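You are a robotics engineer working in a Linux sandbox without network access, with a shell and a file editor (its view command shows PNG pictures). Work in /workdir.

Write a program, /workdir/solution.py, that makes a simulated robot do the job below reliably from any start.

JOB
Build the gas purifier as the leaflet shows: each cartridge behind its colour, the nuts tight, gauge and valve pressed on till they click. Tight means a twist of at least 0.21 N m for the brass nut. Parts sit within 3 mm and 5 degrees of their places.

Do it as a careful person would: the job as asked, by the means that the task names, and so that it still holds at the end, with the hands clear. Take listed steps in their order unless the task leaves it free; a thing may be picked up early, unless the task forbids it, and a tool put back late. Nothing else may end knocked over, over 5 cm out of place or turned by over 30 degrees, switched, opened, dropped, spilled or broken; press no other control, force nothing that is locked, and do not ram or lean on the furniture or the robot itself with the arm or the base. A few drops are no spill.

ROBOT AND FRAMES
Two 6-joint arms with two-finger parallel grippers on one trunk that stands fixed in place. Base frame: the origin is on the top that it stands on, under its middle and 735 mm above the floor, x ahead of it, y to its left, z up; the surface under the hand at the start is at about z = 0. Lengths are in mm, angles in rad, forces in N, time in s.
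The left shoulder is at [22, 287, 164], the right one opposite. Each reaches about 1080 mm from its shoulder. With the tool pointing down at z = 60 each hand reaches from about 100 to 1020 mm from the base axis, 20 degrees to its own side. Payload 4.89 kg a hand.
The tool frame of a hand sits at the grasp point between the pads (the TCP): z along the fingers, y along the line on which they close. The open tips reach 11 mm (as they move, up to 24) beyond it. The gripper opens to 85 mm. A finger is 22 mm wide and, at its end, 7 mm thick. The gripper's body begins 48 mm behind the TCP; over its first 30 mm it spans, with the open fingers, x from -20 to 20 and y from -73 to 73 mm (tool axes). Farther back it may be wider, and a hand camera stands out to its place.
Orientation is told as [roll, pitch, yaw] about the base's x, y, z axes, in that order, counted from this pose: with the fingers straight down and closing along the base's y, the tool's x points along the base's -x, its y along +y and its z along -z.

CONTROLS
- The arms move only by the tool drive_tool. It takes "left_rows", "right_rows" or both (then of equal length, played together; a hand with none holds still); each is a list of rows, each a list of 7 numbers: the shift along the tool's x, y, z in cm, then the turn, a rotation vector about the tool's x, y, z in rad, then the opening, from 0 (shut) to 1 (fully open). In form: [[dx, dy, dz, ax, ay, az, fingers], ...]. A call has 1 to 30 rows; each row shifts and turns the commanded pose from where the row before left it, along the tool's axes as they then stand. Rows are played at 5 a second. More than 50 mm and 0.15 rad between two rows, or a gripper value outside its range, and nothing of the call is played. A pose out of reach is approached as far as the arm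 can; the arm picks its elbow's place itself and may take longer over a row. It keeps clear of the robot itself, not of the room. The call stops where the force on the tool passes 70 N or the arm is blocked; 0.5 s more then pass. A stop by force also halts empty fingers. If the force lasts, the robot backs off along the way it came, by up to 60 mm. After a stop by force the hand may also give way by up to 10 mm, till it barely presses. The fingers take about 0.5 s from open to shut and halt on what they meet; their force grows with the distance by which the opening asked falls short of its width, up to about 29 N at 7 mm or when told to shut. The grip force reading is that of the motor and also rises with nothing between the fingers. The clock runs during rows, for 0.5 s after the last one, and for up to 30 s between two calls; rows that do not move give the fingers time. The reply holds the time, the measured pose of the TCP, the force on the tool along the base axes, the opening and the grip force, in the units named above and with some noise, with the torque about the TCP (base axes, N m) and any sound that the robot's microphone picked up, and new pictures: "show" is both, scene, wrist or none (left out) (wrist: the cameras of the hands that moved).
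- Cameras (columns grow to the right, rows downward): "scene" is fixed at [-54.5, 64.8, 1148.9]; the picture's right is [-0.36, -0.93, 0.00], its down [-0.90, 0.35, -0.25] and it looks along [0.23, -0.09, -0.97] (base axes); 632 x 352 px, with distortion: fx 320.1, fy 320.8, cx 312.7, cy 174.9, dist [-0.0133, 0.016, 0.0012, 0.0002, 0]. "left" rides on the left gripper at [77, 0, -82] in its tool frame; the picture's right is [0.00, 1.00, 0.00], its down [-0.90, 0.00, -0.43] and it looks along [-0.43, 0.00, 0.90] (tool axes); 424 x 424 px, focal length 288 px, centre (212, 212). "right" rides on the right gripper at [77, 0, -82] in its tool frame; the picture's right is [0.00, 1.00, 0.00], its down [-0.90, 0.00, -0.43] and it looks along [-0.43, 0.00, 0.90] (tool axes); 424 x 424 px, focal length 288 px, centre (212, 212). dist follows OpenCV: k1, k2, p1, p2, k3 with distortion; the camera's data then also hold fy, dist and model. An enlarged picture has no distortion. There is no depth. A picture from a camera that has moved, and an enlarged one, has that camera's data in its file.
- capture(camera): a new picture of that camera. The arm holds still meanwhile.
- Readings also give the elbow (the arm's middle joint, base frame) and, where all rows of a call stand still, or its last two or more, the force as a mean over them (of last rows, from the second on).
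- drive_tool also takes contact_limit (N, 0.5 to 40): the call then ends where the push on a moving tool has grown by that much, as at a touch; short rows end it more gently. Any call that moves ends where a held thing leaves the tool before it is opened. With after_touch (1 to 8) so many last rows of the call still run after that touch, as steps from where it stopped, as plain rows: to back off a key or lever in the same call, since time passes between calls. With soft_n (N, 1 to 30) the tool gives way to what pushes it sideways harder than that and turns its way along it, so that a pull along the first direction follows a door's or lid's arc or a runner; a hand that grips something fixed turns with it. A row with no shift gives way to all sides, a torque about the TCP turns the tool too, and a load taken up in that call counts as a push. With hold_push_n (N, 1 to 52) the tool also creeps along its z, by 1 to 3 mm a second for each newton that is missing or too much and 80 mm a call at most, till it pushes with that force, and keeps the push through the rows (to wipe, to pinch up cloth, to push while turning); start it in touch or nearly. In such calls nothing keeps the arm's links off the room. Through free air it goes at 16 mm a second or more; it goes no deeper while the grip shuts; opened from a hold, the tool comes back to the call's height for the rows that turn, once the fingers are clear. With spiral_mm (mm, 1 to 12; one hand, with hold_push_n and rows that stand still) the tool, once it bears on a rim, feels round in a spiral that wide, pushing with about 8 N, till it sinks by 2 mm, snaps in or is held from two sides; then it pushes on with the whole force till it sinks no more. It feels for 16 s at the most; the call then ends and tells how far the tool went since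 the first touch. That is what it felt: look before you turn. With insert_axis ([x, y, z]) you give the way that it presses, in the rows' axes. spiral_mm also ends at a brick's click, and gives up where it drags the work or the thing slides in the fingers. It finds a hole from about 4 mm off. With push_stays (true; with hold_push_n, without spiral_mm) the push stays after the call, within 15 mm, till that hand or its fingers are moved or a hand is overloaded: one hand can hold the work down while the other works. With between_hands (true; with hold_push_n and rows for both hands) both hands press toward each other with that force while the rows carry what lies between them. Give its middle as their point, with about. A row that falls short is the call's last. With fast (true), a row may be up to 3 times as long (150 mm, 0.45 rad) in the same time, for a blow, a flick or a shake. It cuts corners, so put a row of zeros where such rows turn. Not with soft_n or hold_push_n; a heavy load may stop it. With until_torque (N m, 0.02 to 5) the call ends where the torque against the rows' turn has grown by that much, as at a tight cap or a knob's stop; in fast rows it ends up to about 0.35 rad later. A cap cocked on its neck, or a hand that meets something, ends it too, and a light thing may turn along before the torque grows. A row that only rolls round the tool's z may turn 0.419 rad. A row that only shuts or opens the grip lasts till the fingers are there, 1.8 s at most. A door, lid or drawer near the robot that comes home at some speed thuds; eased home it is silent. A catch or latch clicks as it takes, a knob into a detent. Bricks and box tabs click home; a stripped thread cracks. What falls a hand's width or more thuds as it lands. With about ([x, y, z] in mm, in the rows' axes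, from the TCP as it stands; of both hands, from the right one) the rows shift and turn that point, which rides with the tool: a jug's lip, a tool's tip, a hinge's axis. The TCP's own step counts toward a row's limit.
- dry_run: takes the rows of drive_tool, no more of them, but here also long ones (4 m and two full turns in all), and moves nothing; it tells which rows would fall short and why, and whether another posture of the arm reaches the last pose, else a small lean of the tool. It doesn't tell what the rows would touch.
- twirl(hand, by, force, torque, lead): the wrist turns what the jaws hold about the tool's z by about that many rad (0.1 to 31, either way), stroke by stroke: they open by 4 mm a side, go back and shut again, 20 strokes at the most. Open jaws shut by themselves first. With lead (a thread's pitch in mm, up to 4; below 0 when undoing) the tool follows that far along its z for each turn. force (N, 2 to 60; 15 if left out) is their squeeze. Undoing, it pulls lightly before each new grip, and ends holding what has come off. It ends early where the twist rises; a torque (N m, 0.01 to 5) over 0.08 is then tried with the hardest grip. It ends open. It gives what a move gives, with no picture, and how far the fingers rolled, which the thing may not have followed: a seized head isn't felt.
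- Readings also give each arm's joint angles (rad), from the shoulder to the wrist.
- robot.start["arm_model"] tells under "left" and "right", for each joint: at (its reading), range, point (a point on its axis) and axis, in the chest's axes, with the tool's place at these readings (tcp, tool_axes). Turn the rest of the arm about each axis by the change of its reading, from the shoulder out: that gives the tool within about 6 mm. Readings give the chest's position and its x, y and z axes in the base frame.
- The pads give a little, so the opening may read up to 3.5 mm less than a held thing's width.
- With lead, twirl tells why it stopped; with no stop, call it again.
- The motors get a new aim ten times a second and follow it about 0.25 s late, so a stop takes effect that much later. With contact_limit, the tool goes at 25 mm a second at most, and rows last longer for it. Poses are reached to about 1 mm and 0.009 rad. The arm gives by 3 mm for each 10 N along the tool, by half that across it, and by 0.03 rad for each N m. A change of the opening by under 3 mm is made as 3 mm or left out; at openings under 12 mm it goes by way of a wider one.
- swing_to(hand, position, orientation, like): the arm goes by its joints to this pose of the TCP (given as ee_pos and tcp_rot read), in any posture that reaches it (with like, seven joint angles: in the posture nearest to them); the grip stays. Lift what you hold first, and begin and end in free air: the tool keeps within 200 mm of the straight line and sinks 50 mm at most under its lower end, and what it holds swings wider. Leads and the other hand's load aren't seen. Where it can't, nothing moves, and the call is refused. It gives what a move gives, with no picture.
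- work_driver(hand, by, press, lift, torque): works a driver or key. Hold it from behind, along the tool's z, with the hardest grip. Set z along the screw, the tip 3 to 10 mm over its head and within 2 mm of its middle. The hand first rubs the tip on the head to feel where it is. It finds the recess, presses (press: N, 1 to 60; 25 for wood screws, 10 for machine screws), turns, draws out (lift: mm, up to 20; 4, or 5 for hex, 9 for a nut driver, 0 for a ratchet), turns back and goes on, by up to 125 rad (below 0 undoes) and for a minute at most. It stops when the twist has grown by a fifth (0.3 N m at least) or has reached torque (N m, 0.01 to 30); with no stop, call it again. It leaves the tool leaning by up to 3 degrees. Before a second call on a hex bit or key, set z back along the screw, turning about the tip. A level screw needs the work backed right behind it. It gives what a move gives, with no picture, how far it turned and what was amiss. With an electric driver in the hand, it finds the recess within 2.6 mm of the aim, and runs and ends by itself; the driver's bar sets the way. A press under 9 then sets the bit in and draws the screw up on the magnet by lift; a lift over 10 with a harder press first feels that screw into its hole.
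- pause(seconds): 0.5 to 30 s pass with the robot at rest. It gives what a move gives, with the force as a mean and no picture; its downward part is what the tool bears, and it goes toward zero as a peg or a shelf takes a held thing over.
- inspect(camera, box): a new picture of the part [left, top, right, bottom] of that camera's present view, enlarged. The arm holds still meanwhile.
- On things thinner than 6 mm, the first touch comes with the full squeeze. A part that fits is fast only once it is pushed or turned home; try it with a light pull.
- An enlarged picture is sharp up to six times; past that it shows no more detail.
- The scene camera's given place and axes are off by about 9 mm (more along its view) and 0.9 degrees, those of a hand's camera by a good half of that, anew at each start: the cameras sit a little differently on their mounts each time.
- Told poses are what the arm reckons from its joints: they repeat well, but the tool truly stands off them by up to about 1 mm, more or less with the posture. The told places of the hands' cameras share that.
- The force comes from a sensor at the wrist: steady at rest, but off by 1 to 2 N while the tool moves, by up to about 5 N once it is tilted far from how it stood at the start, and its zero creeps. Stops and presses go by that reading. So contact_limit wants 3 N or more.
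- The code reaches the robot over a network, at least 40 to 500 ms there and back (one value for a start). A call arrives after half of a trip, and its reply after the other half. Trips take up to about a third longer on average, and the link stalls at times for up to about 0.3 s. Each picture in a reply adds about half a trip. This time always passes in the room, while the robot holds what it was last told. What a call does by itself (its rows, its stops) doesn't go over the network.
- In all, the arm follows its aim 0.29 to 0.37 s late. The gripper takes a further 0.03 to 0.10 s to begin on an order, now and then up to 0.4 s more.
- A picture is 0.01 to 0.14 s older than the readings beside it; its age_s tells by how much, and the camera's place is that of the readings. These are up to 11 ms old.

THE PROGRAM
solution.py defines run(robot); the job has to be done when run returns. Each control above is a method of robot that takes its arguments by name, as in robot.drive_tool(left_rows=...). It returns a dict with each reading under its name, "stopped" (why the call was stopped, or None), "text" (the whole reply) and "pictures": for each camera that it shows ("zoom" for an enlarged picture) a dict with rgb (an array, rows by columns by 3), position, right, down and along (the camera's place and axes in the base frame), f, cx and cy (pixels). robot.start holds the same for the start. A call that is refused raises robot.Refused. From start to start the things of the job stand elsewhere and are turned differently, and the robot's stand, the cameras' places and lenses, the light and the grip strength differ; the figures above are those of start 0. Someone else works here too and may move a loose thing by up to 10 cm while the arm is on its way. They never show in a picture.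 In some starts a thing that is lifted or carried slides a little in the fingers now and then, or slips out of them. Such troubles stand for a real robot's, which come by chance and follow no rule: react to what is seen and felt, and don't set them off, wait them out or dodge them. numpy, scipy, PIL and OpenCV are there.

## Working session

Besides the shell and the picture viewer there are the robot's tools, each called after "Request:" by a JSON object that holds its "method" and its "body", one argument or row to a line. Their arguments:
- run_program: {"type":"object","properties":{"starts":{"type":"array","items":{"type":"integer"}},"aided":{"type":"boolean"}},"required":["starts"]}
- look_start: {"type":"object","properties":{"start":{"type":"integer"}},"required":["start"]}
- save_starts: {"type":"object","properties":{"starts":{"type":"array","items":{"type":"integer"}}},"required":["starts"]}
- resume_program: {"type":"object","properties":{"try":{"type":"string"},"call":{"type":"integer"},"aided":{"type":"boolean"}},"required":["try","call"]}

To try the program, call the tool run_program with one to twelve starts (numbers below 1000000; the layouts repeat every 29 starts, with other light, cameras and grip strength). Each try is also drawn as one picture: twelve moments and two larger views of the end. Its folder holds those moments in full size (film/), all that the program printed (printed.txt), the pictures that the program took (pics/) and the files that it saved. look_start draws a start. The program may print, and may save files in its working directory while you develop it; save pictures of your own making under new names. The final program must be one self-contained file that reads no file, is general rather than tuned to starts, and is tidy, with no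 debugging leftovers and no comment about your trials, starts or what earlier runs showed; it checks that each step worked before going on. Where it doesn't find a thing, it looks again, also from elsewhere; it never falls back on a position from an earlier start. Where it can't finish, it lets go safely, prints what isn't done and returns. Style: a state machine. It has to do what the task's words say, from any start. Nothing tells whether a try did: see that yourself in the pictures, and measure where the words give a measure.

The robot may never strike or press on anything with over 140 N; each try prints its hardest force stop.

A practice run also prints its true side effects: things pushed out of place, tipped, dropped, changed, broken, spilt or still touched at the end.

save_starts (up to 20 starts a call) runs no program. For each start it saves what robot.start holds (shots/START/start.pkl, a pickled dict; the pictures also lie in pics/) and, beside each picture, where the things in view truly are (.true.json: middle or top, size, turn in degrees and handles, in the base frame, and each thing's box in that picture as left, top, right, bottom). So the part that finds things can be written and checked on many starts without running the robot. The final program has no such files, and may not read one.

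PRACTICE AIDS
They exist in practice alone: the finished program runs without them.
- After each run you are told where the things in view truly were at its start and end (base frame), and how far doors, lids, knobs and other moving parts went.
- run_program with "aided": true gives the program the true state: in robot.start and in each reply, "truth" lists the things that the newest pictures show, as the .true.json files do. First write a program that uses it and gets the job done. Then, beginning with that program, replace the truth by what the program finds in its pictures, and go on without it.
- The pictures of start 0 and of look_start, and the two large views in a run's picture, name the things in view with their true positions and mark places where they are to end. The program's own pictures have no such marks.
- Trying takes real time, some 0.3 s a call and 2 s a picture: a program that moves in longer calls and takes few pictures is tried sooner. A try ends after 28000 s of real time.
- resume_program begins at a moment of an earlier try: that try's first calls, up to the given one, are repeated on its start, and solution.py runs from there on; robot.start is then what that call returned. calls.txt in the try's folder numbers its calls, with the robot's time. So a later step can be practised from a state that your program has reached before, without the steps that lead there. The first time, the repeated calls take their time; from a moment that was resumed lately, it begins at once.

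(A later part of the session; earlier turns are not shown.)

```bash
cd /workdir && wc -l src/*.py dev/*.py && cat mk.sh
```

```text
   193 src/a_kin.py
    85 src/b_space.py
   286 src/c_view.py
   166 src/d1_manifold.py
    94 src/d2_boards.py
   165 src/d3_parts.py
   206 src/d4_finding.py
   251 src/e_motion.py
   193 src/f_cell.py
   289 src/g_plan.py
   422 src/h_job.py
    27 dev/an.py
    21 dev/cell0.py
    75 dev/cell1.py
    21 dev/data.py
    18 dev/e1.py
    26 dev/e2.py
    12 dev/e3.py
     5 dev/e4.py
    14 dev/e5.py
    16 dev/e6.py
    14 dev/e7.py
    14 dev/e8.py
    17 dev/e9.py
     1 dev/full.py
    21 dev/lay.py
    24 dev/m1.py
    16 dev/mont.py
    21 dev/off.py
    11 dev/p1.py
    38 dev/p2.py
    12 dev/p3.py
    71 dev/rec.py
    26 dev/rl.py
    27 dev/s1.py
    10 dev/sh.py
     9 dev/sub.py
    11 dev/t_brd.py
    13 dev/t_det.py
    30 dev/t_fit.py
    43 dev/t_geo.py
    10 dev/t_held.py
    19 dev/t_kin.py
    10 dev/t_man.py
    15 dev/t_p2.py
    15 dev/t_p3.py
    43 dev/t_plan.py
    16 dev/t_pr.py
    24 dev/t_pr2.py
     7 dev/t_rt.py
    20 dev/t_tip.py
    11 dev/why.py
    51 dev/xlib.py
  3255 total
#!/bin/sh
cd /workdir && cat src/*.py dev/rec.py dev/$1.py > solution.py && python3 -m py_compile solution.py
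```

```bash
cd /workdir && cat src/a_kin.py src/b_space.py
```

```text
"""Builds the gas purifier: cartridges, sleeves, lids, nuts, then gauge and valve."""
from contextlib import contextmanager
from dataclasses import dataclass
from enum import Enum, auto
from itertools import islice, permutations, product

import cv2
import numpy as np
from scipy import ndimage
from scipy.spatial import ConvexHull
from scipy.spatial.transform import Rotation

# Lengths are in mm, angles in rad and forces in N, in the base frame unless told otherwise.

HANDS = ("left", "right")
OTHER = {"left": "right", "right": "left"}
UP = np.array([0.0, 0.0, 1.0])


class Trouble(Exception):
    """A step did not work out."""


# ---------------------------------------------------------------- geometry

DOWN = np.diag([-1.0, 1.0, -1.0])


def unit(v):
    v = np.asarray(v, float)
    return v / np.maximum(np.linalg.norm(v, axis=-1, keepdims=True), 1e-12)


def turn(rotvec):
    return Rotation.from_rotvec(rotvec).as_matrix()


def rotvec_of(matrix):
    return Rotation.from_matrix(matrix).as_rotvec()


def turn_between(start, end):
    """The least turn that takes one direction to another."""
    pivot = np.cross(start, end)
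    return turn(unit(pivot) * np.arctan2(np.linalg.norm(pivot), start @ end))


def yawed(yaw):
    c, s = np.cos(yaw), np.sin(yaw)
    return np.array([[c, -s, 0.0], [s, c, 0.0], [0.0, 0.0, 1.0]])


def tool_axes(yaw, lean=0.0):
    """Axes of a tool that points down, its tips leant toward its heading by `lean`."""
    return yawed(yaw) @ turn([0.0, -lean, 0.0]) @ DOWN


def heading(yaw):
    return np.array([np.cos(yaw), np.sin(yaw), 0.0])


def wrap(angle):
    return (angle + np.pi) % (2 * np.pi) - np.pi


def at_height(point, z):
    return np.array([point[0], point[1], z], float)


def flat_distance(a, b):
    return float(np.hypot(a[0] - b[0], a[1] - b[1]))


def dot(a, b):
    return np.sum(a * b, axis=-1)


def across(axis):
    """Two unit vectors at right angles to `axis` and to each other."""
    first = unit(np.cross(axis, [1.0, 0.0, 0.0] if abs(axis[0]) < 0.8 else [0.0, 1.0, 0.0]))
    return first, np.cross(axis, first)


# ---------------------------------------------------------------- the arms

UPPER_ARM, FOREARM, WRIST_STEP, TOOL_LENGTH = 425.0, 392.0, 100.0, 242.0
SHOULDER_SIDE, FOREARM_SIDE, WRIST_SIDE = 138.0, 7.0, 134.0
ARM_JOINTS = [0, 1, 3, 4, 5, 6]
FULL_OPENING = 85.0
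CAMERA_PLACE = np.array([77.0, 0.0, -82.0])
CAMERA_AXES = np.array([[0.0, 1.0, 0.0], [-0.9026, 0.0, -0.4305], [-0.4305, 0.0, 0.9026]]).T


def tip_reach(opening):
    """How far the finger tips stand beyond the TCP at this opening."""
    return float(np.sqrt(57.15 ** 2 - (opening / 2 - 5) ** 2) - 32.1)


def balls_along(a, b, radius, count):
    share = np.linspace(0, 1, count)[:, None]
    centres = a[..., None, :] * (1 - share) + b[..., None, :] * share
    return np.concatenate([centres, np.full(centres.shape[:-1] + (1,), float(radius))], -1)


BULKY_BALLS = 12


def hand_balls(opening):
    """Gripper and camera as balls [x, y, z, radius] in the tool frame, the bulky ones first."""
    half, tip = opening / 2, tip_reach(opening)
    balls = [(0, 0, -100, 42), (0, 0, -128, 42), (84, 0, -97, 26), (55, 0, -112, 13)]
    for side in (-1, 1):
        balls += [(0, side * 20, -70, 23), (0, side * (half + 14), tip - 52, 15),
                  (0, side * (half / 2 + 33), tip / 2 - 60, 17), (0, side * (half / 5 + 48), -80, 17)]
    for side, x in product((-1, 1), (-6, 6)):
        balls += [(x, side * (half + 3.5), tip - 5 - 8 * k, 5) for k in range(4)]
        balls += [(x, side * (half + 7), tip - 20 - 10 * k, 7) for k in range(3)]
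    return np.array(balls, float)


class Kinematics:
    """One arm in its elbow-up, wrist-down posture; joints come as arrays [..., 6]."""

    def __init__(self, model, chest):
        self.foot = np.array(model["point"][0]) + [0.0, 0.0, chest[2]]
        self.side = float(np.sign(model["axis"][0][2]))
        self.limits = np.array(model["range"])[ARM_JOINTS]

    def chain(self, q):
        s = self.side
        a, zero = s * q[..., 0], np.zeros(q.shape[:-1])
        out = np.stack([np.cos(a), np.sin(a), zero], -1)
        left = np.stack([-np.sin(a), np.cos(a), zero], -1)

        def leaning(angle):
            return np.sin(angle)[..., None] * out + np.cos(angle)[..., None] * UP

        pitch = q[..., 1] + q[..., 2] - q[..., 3]
        elbow = self.foot + UPPER_ARM * leaning(q[..., 1])
        wrist = elbow + FOREARM * leaning(q[..., 1] + q[..., 2])
        step = leaning(pitch + np.pi / 2)
        z = -np.sin(q[..., 4:5]) * leaning(pitch) + np.cos(q[..., 4:5]) * s * left
        x = -np.cos(q[..., 5:6]) * step - np.sin(q[..., 5:6]) * s * np.cross(z, step)
        centre = wrist + s * WRIST_SIDE * left + WRIST_STEP * step
        return s * left, elbow, wrist, step, centre, np.stack([x, np.cross(z, x), z], -1)

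    def forward(self, q):
        centre, axes = self.chain(np.asarray(q, float))[-2:]
        return centre + TOOL_LENGTH * axes[..., 2], axes

    def inverse(self, position, axes):
        """Joints for these poses; NaN where they are out of reach."""
        s, z = self.side, axes[..., 2]
        centre = position - TOOL_LENGTH * z - self.foot
        with np.errstate(invalid="ignore"):
            radius = np.hypot(centre[..., 0], centre[..., 1])
            a = wrap(np.arctan2(centre[..., 1], centre[..., 0]) - np.arcsin(s * WRIST_SIDE / radius))
            out = np.stack([np.cos(a), np.sin(a), 0 * a], -1)
            left = np.stack([-np.sin(a), np.cos(a), 0 * a], -1)
            step = unit(np.cross(z, left))
            pitch = np.arctan2(-step[..., 2], dot(step, out))
            wrist = centre - WRIST_STEP * step
            reach, rise = dot(wrist, out), wrist[..., 2]
            bend = np.arccos((reach ** 2 + rise ** 2 - UPPER_ARM ** 2 - FOREARM ** 2)
                             / (2 * UPPER_ARM * FOREARM))
            lift = np.arctan2(reach, rise) - np.arctan2(FOREARM * np.sin(bend),
                                                        UPPER_ARM + FOREARM * np.cos(bend))
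            sway = np.arccos(np.clip(s * dot(z, left), -1, 1))
            roll = np.arctan2(-s * dot(axes[..., 0], np.cross(z, step)), -dot(axes[..., 0], step))
            q = np.stack(np.broadcast_arrays(s * a, lift, bend, lift + bend - pitch, sway, roll), -1)
            fine = ((q > self.limits[:, 0] + 0.04) & (q < self.limits[:, 1] - 0.04)).all(-1)
            fine &= (bend > 0.3) & (np.abs(sway - np.pi / 2) < 1.2)
        return np.where(fine[..., None], q, np.nan)

    def balls(self, q, hand):
        """The arm as groups of balls, from the shoulder out; `hand` rides on the tool."""
        inward, elbow, wrist, step, centre, axes = self.chain(np.asarray(q, float))
        foot, z = np.broadcast_to(self.foot, elbow.shape), axes[..., 2]
        wrist_inner = wrist + WRIST_SIDE * inward
        riding = np.einsum("...ij,nj->...ni", axes, hand[:, :3]) + (centre + TOOL_LENGTH * z)[..., None, :]
        groups = {
            "post": [balls_along(foot - [0, 0, 130], foot + [0, 0, 15], 64, 5),
                     balls_along(foot - [0, 0, 175], foot, 80, 1)],
            "shoulder": [balls_along(foot + 50 * inward, foot + 160 * inward, 61, 5)],
            "upper": [balls_along(foot + SHOULDER_SIDE * inward, elbow + SHOULDER_SIDE * inward, 52, 10),
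                      balls_along(elbow + 15 * inward, elbow + 155 * inward, 62, 4)],
            "fore": [balls_along(elbow + FOREARM_SIDE * inward, wrist + FOREARM_SIDE * inward, 43, 11)],
            "wrist": [balls_along(wrist - 15 * inward, wrist_inner, 42, 5),
                      balls_along(wrist_inner - 20 * step, centre, 42, 4),
                      balls_along(centre - 20 * z, centre + 85 * z, 42, 4)],
            "hand": [np.concatenate([riding, np.broadcast_to(hand[:, 3:], riding.shape[:-1] + (1,))], -1)],
        }
        return {name: np.concatenate(balls, -2) for name, balls in groups.items()}


# ---------------------------------------------------------------- obstacles

def corner_distance(first, second):
    """Signed distance to a solid from the signed distances to two of its faces at right angles."""
    return np.hypot(np.maximum(first, 0), np.maximum(second, 0)) + np.minimum(np.maximum(first, second), 0)


@dataclass(eq=False)
class Post:
    """An upright cylinder."""
    place: np.ndarray
    radius: float
    top: float

    def distance(self, p):
        side = np.hypot(p[..., 0] - self.place[0], p[..., 1] - self.place[1]) - self.radius
        over = p[..., 2] - self.top
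        return corner_distance(side, over)

    def corners(self):
        return np.array([at_height(self.place, z) + 1.1 * self.radius * heading(k * np.pi / 4)
                         for k in range(8) for z in (0.0, self.top)])


@dataclass(eq=False)
class Bar:
    """A cylinder with round ends."""
    start: np.ndarray
    end: np.ndarray
    radius: float

    def distance(self, p):
        way = self.end - self.start
        share = np.clip((p - self.start) @ way / (way @ way), 0, 1)
        return np.linalg.norm(p - self.start - share[..., None] * way, axis=-1) - self.radius


@dataclass(eq=False)
class Box:
    centre: np.ndarray
    axes: np.ndarray
    half: np.ndarray

    def distance(self, p):
        beyond = np.abs((p - self.centre) @ self.axes) - self.half
        return np.linalg.norm(np.maximum(beyond, 0), axis=-1) + np.minimum(beyond.max(-1), 0)

    def corners(self):
        signs = np.array([[x, y, z] for x in (-1, 1) for y in (-1, 1) for z in (-1, 1)])
        return self.centre + (signs * self.half) @ self.axes.T


@dataclass(eq=False)
class Balls:
    balls: np.ndarray

    def distance(self, p):
        flat = p.reshape(-1, 3)
        squares = (flat ** 2).sum(1)[:, None] - 2 * flat @ self.balls[:, :3].T + (self.balls[:, :3] ** 2).sum(1)
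        return (np.sqrt(np.maximum(squares, 0)) - self.balls[:, 3]).min(1).reshape(p.shape[:-1])


class Surroundings:
    """All that lies well beyond the work places and the arms' feet; other things may stand there."""
    HEIGHT = 265.0

    def __init__(self, places, feet):
        self.sides = ConvexHull([(place + margin * heading(k * np.pi / 6))[:2] for k in range(12)
                                 for group, margin in ((places, 195.0), (feet, 290.0)) for place in group]).equations

    def distance(self, p):
        return corner_distance(-(p[..., :2] @ self.sides[:, :2].T + self.sides[:, 2]).max(-1), p[..., 2] - self.HEIGHT)


MAST = [Post(np.zeros(2), 50.0, 100.0),
        Box(np.array([-20.0, 0.0, 107.0]), np.eye(3), np.array([104.0, 28.0, 14.0])),
        Bar(np.array([0.0, 0.0, 110.0]), np.array([-170.0, 0.0, 860.0]), 20.0),
        Box(np.array([-160.0, 0.0, 880.0]), np.eye(3), np.array([110.0, 100.0, 80.0]))]
MAST_BALLS = np.vstack([balls_along(MAST[2].start, MAST[2].end, 22, 30), balls_along(20 * UP, 80 * UP, 56, 3),
                        balls_along(np.array([-105.0, 0.0, 107.0]), np.array([65.0, 0.0, 107.0]), 36, 8)])

# A taller bench stands behind the table on the left, so nothing swings out over that edge low down.
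BENCH = Box(np.array([-597.0, 1075.0, 0.0]), np.eye(3), np.array([500.0, 750.0, 190.0]))
```

```bash
cd /workdir && cat src/c_view.py src/d1_manifold.py
```

```text
# ---------------------------------------------------------------- pictures

LIGHTER = np.array([1.0, 1.0, 1.0]) / 3
YELLOWER = np.array([0.5, 0.5, -1.0])
ANY_STEP = np.zeros(3)


def step_up(value, low, high):
    return np.clip((value - low) / (high - low), 0, 1)


class View:
    """One picture of a hand's camera, with the robot's own parts masked out."""

    def __init__(self, picture, arm, robot_balls):
        self.arm = arm
        self.rgb = np.asarray(picture["rgb"], np.float32)
        self.size = np.array(self.rgb.shape[1::-1])
        self.focal = float(picture["f"])
        self.centre = np.array([picture["cx"], picture["cy"]]) - 0.5
        told_axes = np.array([picture["right"], picture["down"], picture["along"]], float).T
        self.told_axes = Rotation.from_matrix(told_axes).as_matrix()
        self.tool_place, self.tool_axes = arm.position, self.told_axes @ CAMERA_AXES.T
        self.told_place = self.tool_place + self.tool_axes @ CAMERA_PLACE
        self.robot_balls = robot_balls
        self.smooth = cv2.GaussianBlur(self.rgb, (0, 0), 0.8)
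        self.refresh()

    def refresh(self):
        """Takes up the arm's latest estimate of how the camera sits on its mount."""
        self.place, self.axes = self.camera(self.arm.mount_error)
        self.open = ~self.cover(self.robot_balls)
        self.cache = {}

    def camera(self, error):
        return self.told_place + self.told_axes @ error[:3], self.told_axes @ turn(error[3:])

    def project(self, points, error=None):
        place, axes = (self.place, self.axes) if error is None else self.camera(error)
        local = (points - place) @ axes
        return self.centre + self.focal * local[..., :2] / np.maximum(local[..., 2:], 1e-3)

    def rays(self, pixels):
        flat = (np.asarray(pixels, float) - self.centre) / self.focal
        return np.concatenate([flat, np.ones(flat.shape[:-1] + (1,))], -1) @ self.axes.T

    def on_level(self, pixels, z):
        rays = self.rays(pixels)
        return self.place + rays * (z - self.place[2]) / np.minimum(rays[..., 2:], -1e-3)

    def pixel_size(self, point):
        return float((point - self.place) @ self.axes[:, 2]) / self.focal

    def cover(self, balls):
        """The pixels that these balls hide."""
        small = 4
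        columns, rows = np.meshgrid(*[(np.arange(n // small) + 0.5) * small - 0.5 for n in self.size])
        rays = unit(self.rays(np.stack([columns, rows], -1))).astype(np.float32)
        offsets = balls[:, :3] - self.place
        squares = dot(offsets, offsets) - balls[:, 3] ** 2
        ahead = squares > 25
        hit = (rays @ offsets[ahead].T.astype(np.float32) > np.sqrt(squares[ahead])).any(-1)
        return cv2.resize(hit.astype(np.float32), tuple(self.size)) > 0.2

    def outline(self, points, grow=0):
        """The pixels inside the convex outline of these points."""
        mask = np.zeros(self.rgb.shape[:2], np.uint8)
        pixels = np.clip(self.project(points), -3e4, 3e4)[(points - self.place) @ self.axes[:, 2] > 5]
        if len(pixels) > 2:
            hull = np.round(cv2.convexHull(pixels.astype(np.float32)) * 16).astype(np.int32)
            cv2.fillConvexPoly(mask, hull, 1, cv2.LINE_8, 4)
            if grow:
                cv2.polylines(mask, [hull], True, 1, int(2 * grow + 1), cv2.LINE_8, 4)
        return mask > 0

    def without(self, things):
        """The pixels that show neither the robot nor these things."""
        usable = self.open.copy()
        for thing in things:
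            usable &= ~self.outline(thing.corners(), 1)
        return usable.astype(np.float32)

    def sample(self, image, pixels):
        """The image's values at these pixels; zero outside it."""
        flat = np.clip(pixels, -1e4, 1e4).reshape(-1, pixels.shape[-2], 2).astype(np.float32)
        values = cv2.remap(image.astype(np.float32, copy=False), flat, None, cv2.INTER_LINEAR)
        return values.reshape(pixels.shape[:-1] + image.shape[2:])

    def tones(self):
        """The picture with the table's own colour, light and vignetting divided out."""
        if "tones" not in self.cache:
            small = cv2.resize(self.rgb, None, fx=0.25, fy=0.25, interpolation=cv2.INTER_AREA) + 2
            usable = cv2.resize(self.open.astype(np.float32), small.shape[1::-1]) > 0.99
            light = small.mean(2)
            bright = usable & (light >= np.percentile(light[usable], 65)) if usable.sum() > 50 else light > 0
            white = np.median(small[bright], 0)
            tint = small / white / (small / white).mean(2, keepdims=True)
            plain = usable & (np.abs(tint - 1).max(2) < 0.035)
            table = np.broadcast_to(white, small.shape)
            for share in (0.62, 0.85, 0.9):
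                weight = (plain & (light > share * table.mean(2))).astype(np.float32)[..., None]
                total = cv2.GaussianBlur(small * weight, (0, 0), 9) + 0.01 * white
                table = total / (cv2.GaussianBlur(weight, (0, 0), 9)[..., None] + 0.01)
            self.cache["tones"] = (self.smooth + 2) / cv2.resize(table.astype(np.float32), tuple(self.size))
        return self.cache["tones"]

    def colour(self, name):
        """How much each pixel looks like this colour, from 0 to 1."""
        if name not in self.cache:
            self.cache[name] = COLOURS[name](*np.moveaxis(self.tones(), -1, 0)).astype(np.float32)
        return self.cache[name]


def redness(r, g, b):
    """0 for yellow, 1 for pure red."""
    return (r - g) / np.maximum(r - b, 0.03)


def warmth(r, g, b):
    return (r - b) / (r + 0.1)


def greyness(r, g, b):
    return step_up((np.maximum(np.maximum(r, g), b) - np.minimum(np.minimum(r, g), b)) / (g + 0.1), 0.16, 0.08)


def cyan(r, g, b):
    return step_up(((g + b) / 2 - r) / (g + 0.1), 0.012, 0.05)


COLOURS = {
    "brass": lambda r, g, b: step_up(warmth(r, g, b), 0.15, 0.35) * step_up(redness(r, g, b), 0.58, 0.45),
    "orange": lambda r, g, b: (step_up(warmth(r, g, b), 0.25, 0.45) * step_up(redness(r, g, b), 0.45, 0.56)
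                               * step_up(redness(r, g, b), 0.88, 0.76)),
    "red": lambda r, g, b: step_up(warmth(r, g, b), 0.22, 0.4) * step_up(redness(r, g, b), 0.8, 0.92),
    "blue": lambda r, g, b: step_up((b - (r + g) / 2) / (b + 0.1), 0.2, 0.36),
    "black": lambda r, g, b: step_up(np.maximum(np.maximum(r, g), b), 0.68, 0.5) * step_up(abs(r - b), 0.18, 0.1),
    "clear": lambda r, g, b: cyan(r, g, b) * step_up(g, 0.3, 0.45) * step_up((b - g) / (g + 0.1), 0.2, 0.12),
    "dial": lambda r, g, b: step_up(g, 1.03, 1.09) * greyness(r, g, b),
    "steel": lambda r, g, b: step_up(g, 0.88, 0.78) * step_up(g, 0.3, 0.5) * greyness(r, g, b),
    "table": lambda r, g, b: (step_up(g, 0.45, 0.65) * step_up(g, 1.1, 1.04) * greyness(r, g, b)
                              * (1 - cyan(r, g, b))),
}


# ---------------------------------------------------------------- fitting edges

@dataclass
class Edges:
    """Points on a thing's visible edges, each with its tangent, outward way and colour step."""
    points: np.ndarray
    tangents: np.ndarray
    outward: np.ndarray
    inside: np.ndarray

    @staticmethod
    def of(points, tangents, outward, inside):
        return Edges(*(np.broadcast_to(np.asarray(a, float), points.shape)
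                       for a in (points, tangents, outward, inside)))

    @staticmethod
    def join(pieces):
        return Edges(*(np.vstack(arrays) for arrays in zip(*(vars(p).values() for p in pieces))))

    def where(self, keep):
        return Edges(*(a[keep] for a in vars(self).values()))


def line_edges(start, end, outward, inside, spacing=4.0):
    count = max(int(np.linalg.norm(end - start) / spacing), 2)
    return Edges.of(start + (np.arange(count)[:, None] + 0.5) / count * (end - start), unit(end - start),
                    outward, inside)


def ring_edges(centre, axis, radius, inside, count=48):
    first, second = across(axis)
    angle = np.arange(count)[:, None] * 2 * np.pi / count
    outward = np.cos(angle) * first + np.sin(angle) * second
    return Edges.of(centre + radius * outward, np.cross(axis, outward), outward, inside)


def facing(edges, eye):
    """How squarely the wall at each edge point faces the eye; below zero it is turned away."""
    return dot(edges.outward, unit(eye - edges.points))


def flank_edges(foot, axis, length, radius, eye, inside, spacing=3.0):
    """The two lines along which a cylinder's wall turns away from the eye."""
    toward = eye - foot - ((eye - foot) @ axis) * axis
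    share = radius / max(np.linalg.norm(toward), radius)
    toward, lines = unit(toward), []
    for side in (-1, 1):
        outward = share * toward + side * np.sqrt(1 - share ** 2) * np.cross(axis, toward)
        start = foot + radius * outward
        lines.append(line_edges(start, start + length * axis, outward, inside, spacing))
    return Edges.join(lines).where(np.full(2 * len(lines[0].points), share < 0.7))


def hidden_by(edges, eye, foot, axis, length, radius):
    """Which edge points a cylinder hides from the eye."""
    sight = eye - edges.points
    start, speed = (edges.points - foot) @ axis, sight @ axis
    speed = np.where(np.abs(speed) < 1e-6, 1e-6, speed)
    first, last = np.clip(np.sort([-start / speed, (length - start) / speed], 0), 0, 1)
    offset, drift = edges.points - foot - start[:, None] * axis, sight - speed[:, None] * axis
    nearest = np.clip(-dot(offset, drift) / np.maximum(dot(drift, drift), 1e-9), first, last)
    return (last > first) & (np.linalg.norm(offset + nearest[:, None] * drift, axis=1) < radius)


@dataclass
class Sighting:
    """Where the edge points of a thing (in its own frame) were found in a view."""
    view: View
    edges: Edges
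    pixels: np.ndarray
    normals: np.ndarray
    weights: np.ndarray
    looked_for: int

    def misfit(self, place, axes, error=None):
        return dot(self.view.project(place + self.edges.points @ axes.T, error) - self.pixels, self.normals)


def sight_edges(view, edges, place, axes, reach, usable=None):
    """Looks `reach` pixels to both sides of each edge point for the step in colour."""
    points = place + edges.points @ axes.T
    pixels = view.project(points)
    along = unit(view.project(points + 0.2 * edges.tangents @ axes.T) - pixels)
    normals = along[:, ::-1] * [1, -1]
    normals *= np.sign(dot(normals, view.project(points + 0.2 * edges.outward @ axes.T) - pixels) + 1e-12)[:, None]
    offsets = np.arange(-reach - 1, reach + 1.01, 0.5)
    lines = pixels[:, None] + offsets[:, None] * normals[:, None]
    seen = np.zeros(len(points), bool)
    if len(points):
        seen = (view.sample(view.open if usable is None else usable, lines) > 0.99).all(1)
    if not seen.any():
        return Sighting(view, edges.where(seen), np.zeros((0, 2)), np.zeros((0, 2)), np.zeros(0), 0)
    lines, along, inside = lines[seen], along[seen], edges.inside[seen]
    profile = np.mean([view.sample(view.tones(), lines + k * along[:, None]) for k in (-1.0, 0.0, 1.0)], 0)
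    fall = profile[:, :-2] - profile[:, 2:]
    strength = np.where(inside.any(1)[:, None], dot(fall, inside[:, None]), np.linalg.norm(fall, axis=2) / 1.7)
    offsets = offsets[1:-1]
    peaks = (strength[:, 1:-1] >= strength[:, :-2]) & (strength[:, 1:-1] > strength[:, 2:])
    rating = np.where(peaks, strength[:, 1:-1], -1) * np.exp(-0.5 * (offsets[1:-1] / reach) ** 2)
    best, rows = rating.argmax(1) + 1, np.arange(len(rating))
    before, peak, after = (strength[rows, best + k] for k in (-1, 0, 1))
    found = offsets[best] + 0.25 * (before - after) / np.minimum(before - 2 * peak + after, -1e-9)
    good = (rating.max(1) > 0) & (peak > 0.008)
    return Sighting(view, edges.where(seen).where(good), (pixels[seen] + found[:, None] * normals[seen])[good],
                    normals[seen][good], np.sqrt(step_up(peak[good], 0.0, 0.06)), int(seen.sum()))


def robust_fit(misfit, start, prior, tolerance):
    """Minimises pixel misfits, with outliers played down, and the `prior` terms in full."""
    values = np.array(start, float)
    for _ in range(6):
        base = misfit(values)
        slopes = np.stack([(misfit(values + 1e-4 * e) - base) / 1e-4 for e in np.eye(len(values))], 1)
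        weight = 1 / (1 + (base / tolerance) ** 2)
        pull = prior(values)
        pull_slopes = np.stack([(prior(values + 1e-4 * e) - pull) / 1e-4 for e in np.eye(len(values))], 1)
        values -= np.linalg.lstsq(np.vstack([slopes * weight[:, None], pull_slopes]),
                                  np.concatenate([base * weight, pull]), rcond=None)[0]
    return values


def fit_pose(views, edges_for, pose_of, start, spread, reaches, usable=None):
    """Fits a thing's pose to its edges; gives the parameters and the share of edges that agree."""
    values, agreeing, looked_for = np.array(start, float), 0.0, 0
    for reach in reaches:
        place, axes = pose_of(values)
        sightings = [sight_edges(view, edges_for((view.place - place) @ axes), place, axes, reach, usable)
                     for view in views]
        looked_for = sum(s.looked_for for s in sightings)
        if sum(len(s.pixels) for s in sightings) < 8:
            return values, 0.0

        def misfit(v):
            pose = pose_of(v)
            return np.concatenate([s.misfit(*pose) * s.weights for s in sightings])

        values = robust_fit(misfit, values, lambda v: (v - start) / spread, max(0.6, reach / 3))
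        agreeing = sum((s.weights * (np.abs(s.misfit(*pose_of(values))) < 0.45 * reach)).sum() for s in sightings)
    return values, agreeing / max(looked_for, 1)


# ---------------------------------------------------------------- the manifold

# Its own frame: the origin is on the table under the middle rod, x toward its back, y toward the gauge.
BLOCK_FRONT, BLOCK_BACK, BLOCK_SIDE, BLOCK_TOP = -88.0, 40.0, 124.0, 30.0
ROD_RADIUS, ROD_TOP = 4.0, 155.0
RODS = ((0.0, 80.0), (0.0, 0.0), (0.0, -80.0))
BOSS_RADIUS, BOSS_TOP = 18.0, 42.0
PORT_AHEAD, PORT_SIDE, PORT_RADIUS, PORT_TOP = -64.0, 40.0, 4.5, 51.0
GAUGE_PORT, RELIEF_PORT = (PORT_AHEAD, PORT_SIDE), (PORT_AHEAD, -PORT_SIDE)
HEX_RADIUS, HEX_TOP = 10.2, 38.4
LABEL_COLOURS = ("blue", "orange", "black")


def manifold_edges(eye):
    corners = np.array([[BLOCK_FRONT, -BLOCK_SIDE, BLOCK_TOP], [BLOCK_BACK, -BLOCK_SIDE, BLOCK_TOP],
                        [BLOCK_BACK, BLOCK_SIDE, BLOCK_TOP], [BLOCK_FRONT, BLOCK_SIDE, BLOCK_TOP]])
    pieces = []
    for start, end in zip(corners, np.roll(corners, -1, 0)):
        edge = line_edges(start, end, unit(np.cross(end - start, UP)), LIGHTER)
        pieces += [edge.where(facing(edge, eye) > 0.1),
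                   line_edges(start, end, edge.outward[0], ANY_STEP).where(facing(edge, eye) < -0.02)]
    for _, y in RODS:
        for z, inside in ((BOSS_TOP, LIGHTER), (BLOCK_TOP, -LIGHTER)):
            ring = ring_edges(np.array([0.0, y, z]), UP, BOSS_RADIUS, inside)
            pieces.append(ring.where(facing(ring, eye) > 0.15))
        pieces.append(flank_edges(np.array([0.0, y, BOSS_TOP + 5]), UP, ROD_TOP - BOSS_TOP - 20, ROD_RADIUS,
                                  eye, -LIGHTER))
    for y in (-PORT_SIDE, PORT_SIDE):
        corners = [np.array([PORT_AHEAD, y, 0.0]) + HEX_RADIUS * heading(k * np.pi / 3) for k in range(7)]
        for start, end in zip(corners, corners[1:]):
            outward = unit(np.cross(end - start, UP))
            z = BLOCK_TOP if outward @ (eye - start) > 0 else HEX_TOP
            edge = line_edges(start + z * UP, end + z * UP, outward, YELLOWER, 2.5)
            pieces.append(edge.where(~hidden_by(edge, eye, np.array([PORT_AHEAD, y, HEX_TOP]), UP,
                                                PORT_TOP - HEX_TOP + 1, PORT_RADIUS + 1)))
    return Edges.join(pieces)


def level_pose(values):
    """The pose of an upright thing from x, y, yaw and, if given, its height over the table."""
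    return np.array([values[0], values[1], values[3] if len(values) > 3 else 0.0]), yawed(values[2])


def spot_manifold(view):
    """The manifold's x, y and yaw from its pair of brass ports, and how well its edges agree."""
    count, _, stats, centres = cv2.connectedComponentsWithStats(
        ((view.colour("brass") > 0.3) & view.open).astype(np.uint8))
    spots = view.on_level(centres[1:], HEX_TOP + 2)
    ports = [spot for spot, area in zip(spots, stats[1:, cv2.CC_STAT_AREA])
             if 100 < area * view.pixel_size(spot) ** 2 < 900]
    best, best_share = None, 0.0
    for gauge_port in ports:
        for valve_port in ports:
            if abs(flat_distance(gauge_port, valve_port) - 2 * PORT_SIDE) < 8:
                side = gauge_port - valve_port
                yaw = np.arctan2(-side[0], side[1])
                start = np.array([*((gauge_port + valve_port) / 2 - PORT_AHEAD * heading(yaw))[:2], yaw])
                values, share = fit_pose([view], manifold_edges, level_pose, start, np.array([5.0, 5.0, 0.05]),
                                         (5, 3, 2))
                shown = view.sample(view.open, view.project(
                    level_pose(values)[0] + manifold_edges(1e3 * UP).points @ yawed(values[2]).T)[None]).mean()
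                if share * min(1.0, shown / 0.7) > best_share:
                    best, best_share = values, share * min(1.0, shown / 0.7)
    return best, best_share


class Manifold:
    """Where the manifold stands, for each hand as that hand reckons."""

    def __init__(self, values):
        self.by_hand = {hand: np.append(values[:3], 0.0) for hand in HANDS}
        self.views = []
        self.stand_at(values)

    def stand_at(self, values):
        """Sets up its solids: the block, the lugs and hose nipples on its ends, the rods and the ports."""
        self.values = np.array(values[:3], float)
        self.block = [self.box([BLOCK_FRONT, -BLOCK_SIDE, 0], [BLOCK_BACK, BLOCK_SIDE, BLOCK_TOP]),
                      self.box([-38, -BLOCK_SIDE - 22, 0], [32, BLOCK_SIDE + 22, 24])]
        self.pins = {spot: Post(self.point([*spot, 0]), ROD_RADIUS, ROD_TOP) for spot in RODS}
        self.pins.update({spot: Post(self.point([*spot, 0]), PORT_RADIUS, PORT_TOP)
                          for spot in (GAUGE_PORT, RELIEF_PORT)})
        self.solids = self.block + list(self.pins.values())

    @property
    def yaw(self):
        return self.values[2]

    def point(self, local, hand=None):
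        place, axes = level_pose(self.values if hand is None else self.by_hand[hand])
        return place + np.asarray(local, float) @ axes.T

    def box(self, low, high):
        low, high = np.array(low, float), np.array(high, float)
        return Box(self.point((low + high) / 2), yawed(self.yaw), (high - low) / 2)

    def envelope(self):
        return self.box([BLOCK_FRONT, -BLOCK_SIDE, 0], [BLOCK_BACK, BLOCK_SIDE, ROD_TOP])

    def add_view(self, view):
        """Keeps a view for the calibration if the manifold shows well in it."""
        values, share = spot_manifold(view)
        if share < 0.5 or flat_distance(values, self.values) > 40:
            values, share = fit_pose([view], manifold_edges, level_pose, self.by_hand[view.arm.name],
                                     np.array([8.0, 8.0, 0.02, 4.0]), (12, 8, 5, 3, 2))
        if share >= 0.5:
            self.views.append((view, values))
        return share >= 0.5

    def calibrate(self, arms):
        """Solves for the manifold's pose and for how both cameras sit on their mounts."""
        spread = np.array([1e3, 1e3, 10.0] + [4.0, 4.0, 4.0, 0.007, 0.007, 0.007, 0.8, 0.8, 0.002, 0.6] * 2)
        start = np.concatenate([self.values, np.zeros(20)])
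        values, poses = start, [pose for _, pose in self.views]

        def of_hand(v, hand):
            own = v[3 + 10 * HANDS.index(hand):][:10]
            return own[:6], np.append(v[:3], 0.0) + own[6:]

        for reach in (4, 3, 2):
            sightings = []
            for (view, _), pose in zip(self.views, poses):
                place, axes = level_pose(pose)
                sightings.append(sight_edges(view, manifold_edges((view.place - place) @ axes), place, axes, reach))

            def misfit(v):
                parts = []
                for s in sightings:
                    error, pose = of_hand(v, s.view.arm.name)
                    parts.append(s.misfit(*level_pose(pose), error) * s.weights)
                return np.concatenate(parts)

            values = robust_fit(misfit, values, lambda v: 1.5 * (v - start) / spread, 30.0 if reach == 4 else 1.5)
            values = robust_fit(misfit, values, lambda v: 1.5 * (v - start) / spread, 1.0)
            for hand in HANDS:
                arms[hand].mount_error, self.by_hand[hand] = of_hand(values, hand)
            for view, _ in self.views:
                view.refresh()
            poses = [self.by_hand[view.arm.name] for view, _ in self.views]
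        self.stand_at(values)
        self.views = [(view, pose) for (view, _), pose in zip(self.views, poses)]
        return float(np.median(np.abs(misfit(values))))

    def read_labels(self):
        """The colour on the front of the block before each rod, or None while that is in doubt."""
        total, weight = np.zeros((2, len(RODS), len(LABEL_COLOURS)))
        for view, _ in self.views:
            for k, (_, side) in enumerate(RODS):
                points = self.point([[BLOCK_FRONT, side + y, z] for y in range(-32, 33, 4) for z in (10, 15, 20)],
                                    view.arm.name)
                squareness = unit(points[0] - view.place) @ heading(self.yaw)
                if squareness > 0.2:
                    pixels = view.project(points)[None]
                    shown = squareness * view.sample(view.open, pixels)[0]
                    red, _, blue = view.sample(view.tones(), pixels)[0].T
                    tint = (red - blue) / (red + blue + 0.1)
                    total[k] += [shown @ step_up(-tint, 0.08, 0.2), shown @ step_up(tint, 0.08, 0.2),
                                 shown @ step_up(np.abs(tint), 0.2, 0.08)]
                    weight[k] += shown.sum()
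        shares = total / (weight + 5)
        ranked = sorted(permutations(range(3)), key=lambda order: -shares[range(3), order].sum())
        if shares[range(3), ranked[0]].sum() - shares[range(3), ranked[1]].sum() < 0.4:
            return None
        return [LABEL_COLOURS[k] for k in ranked[0]]
```

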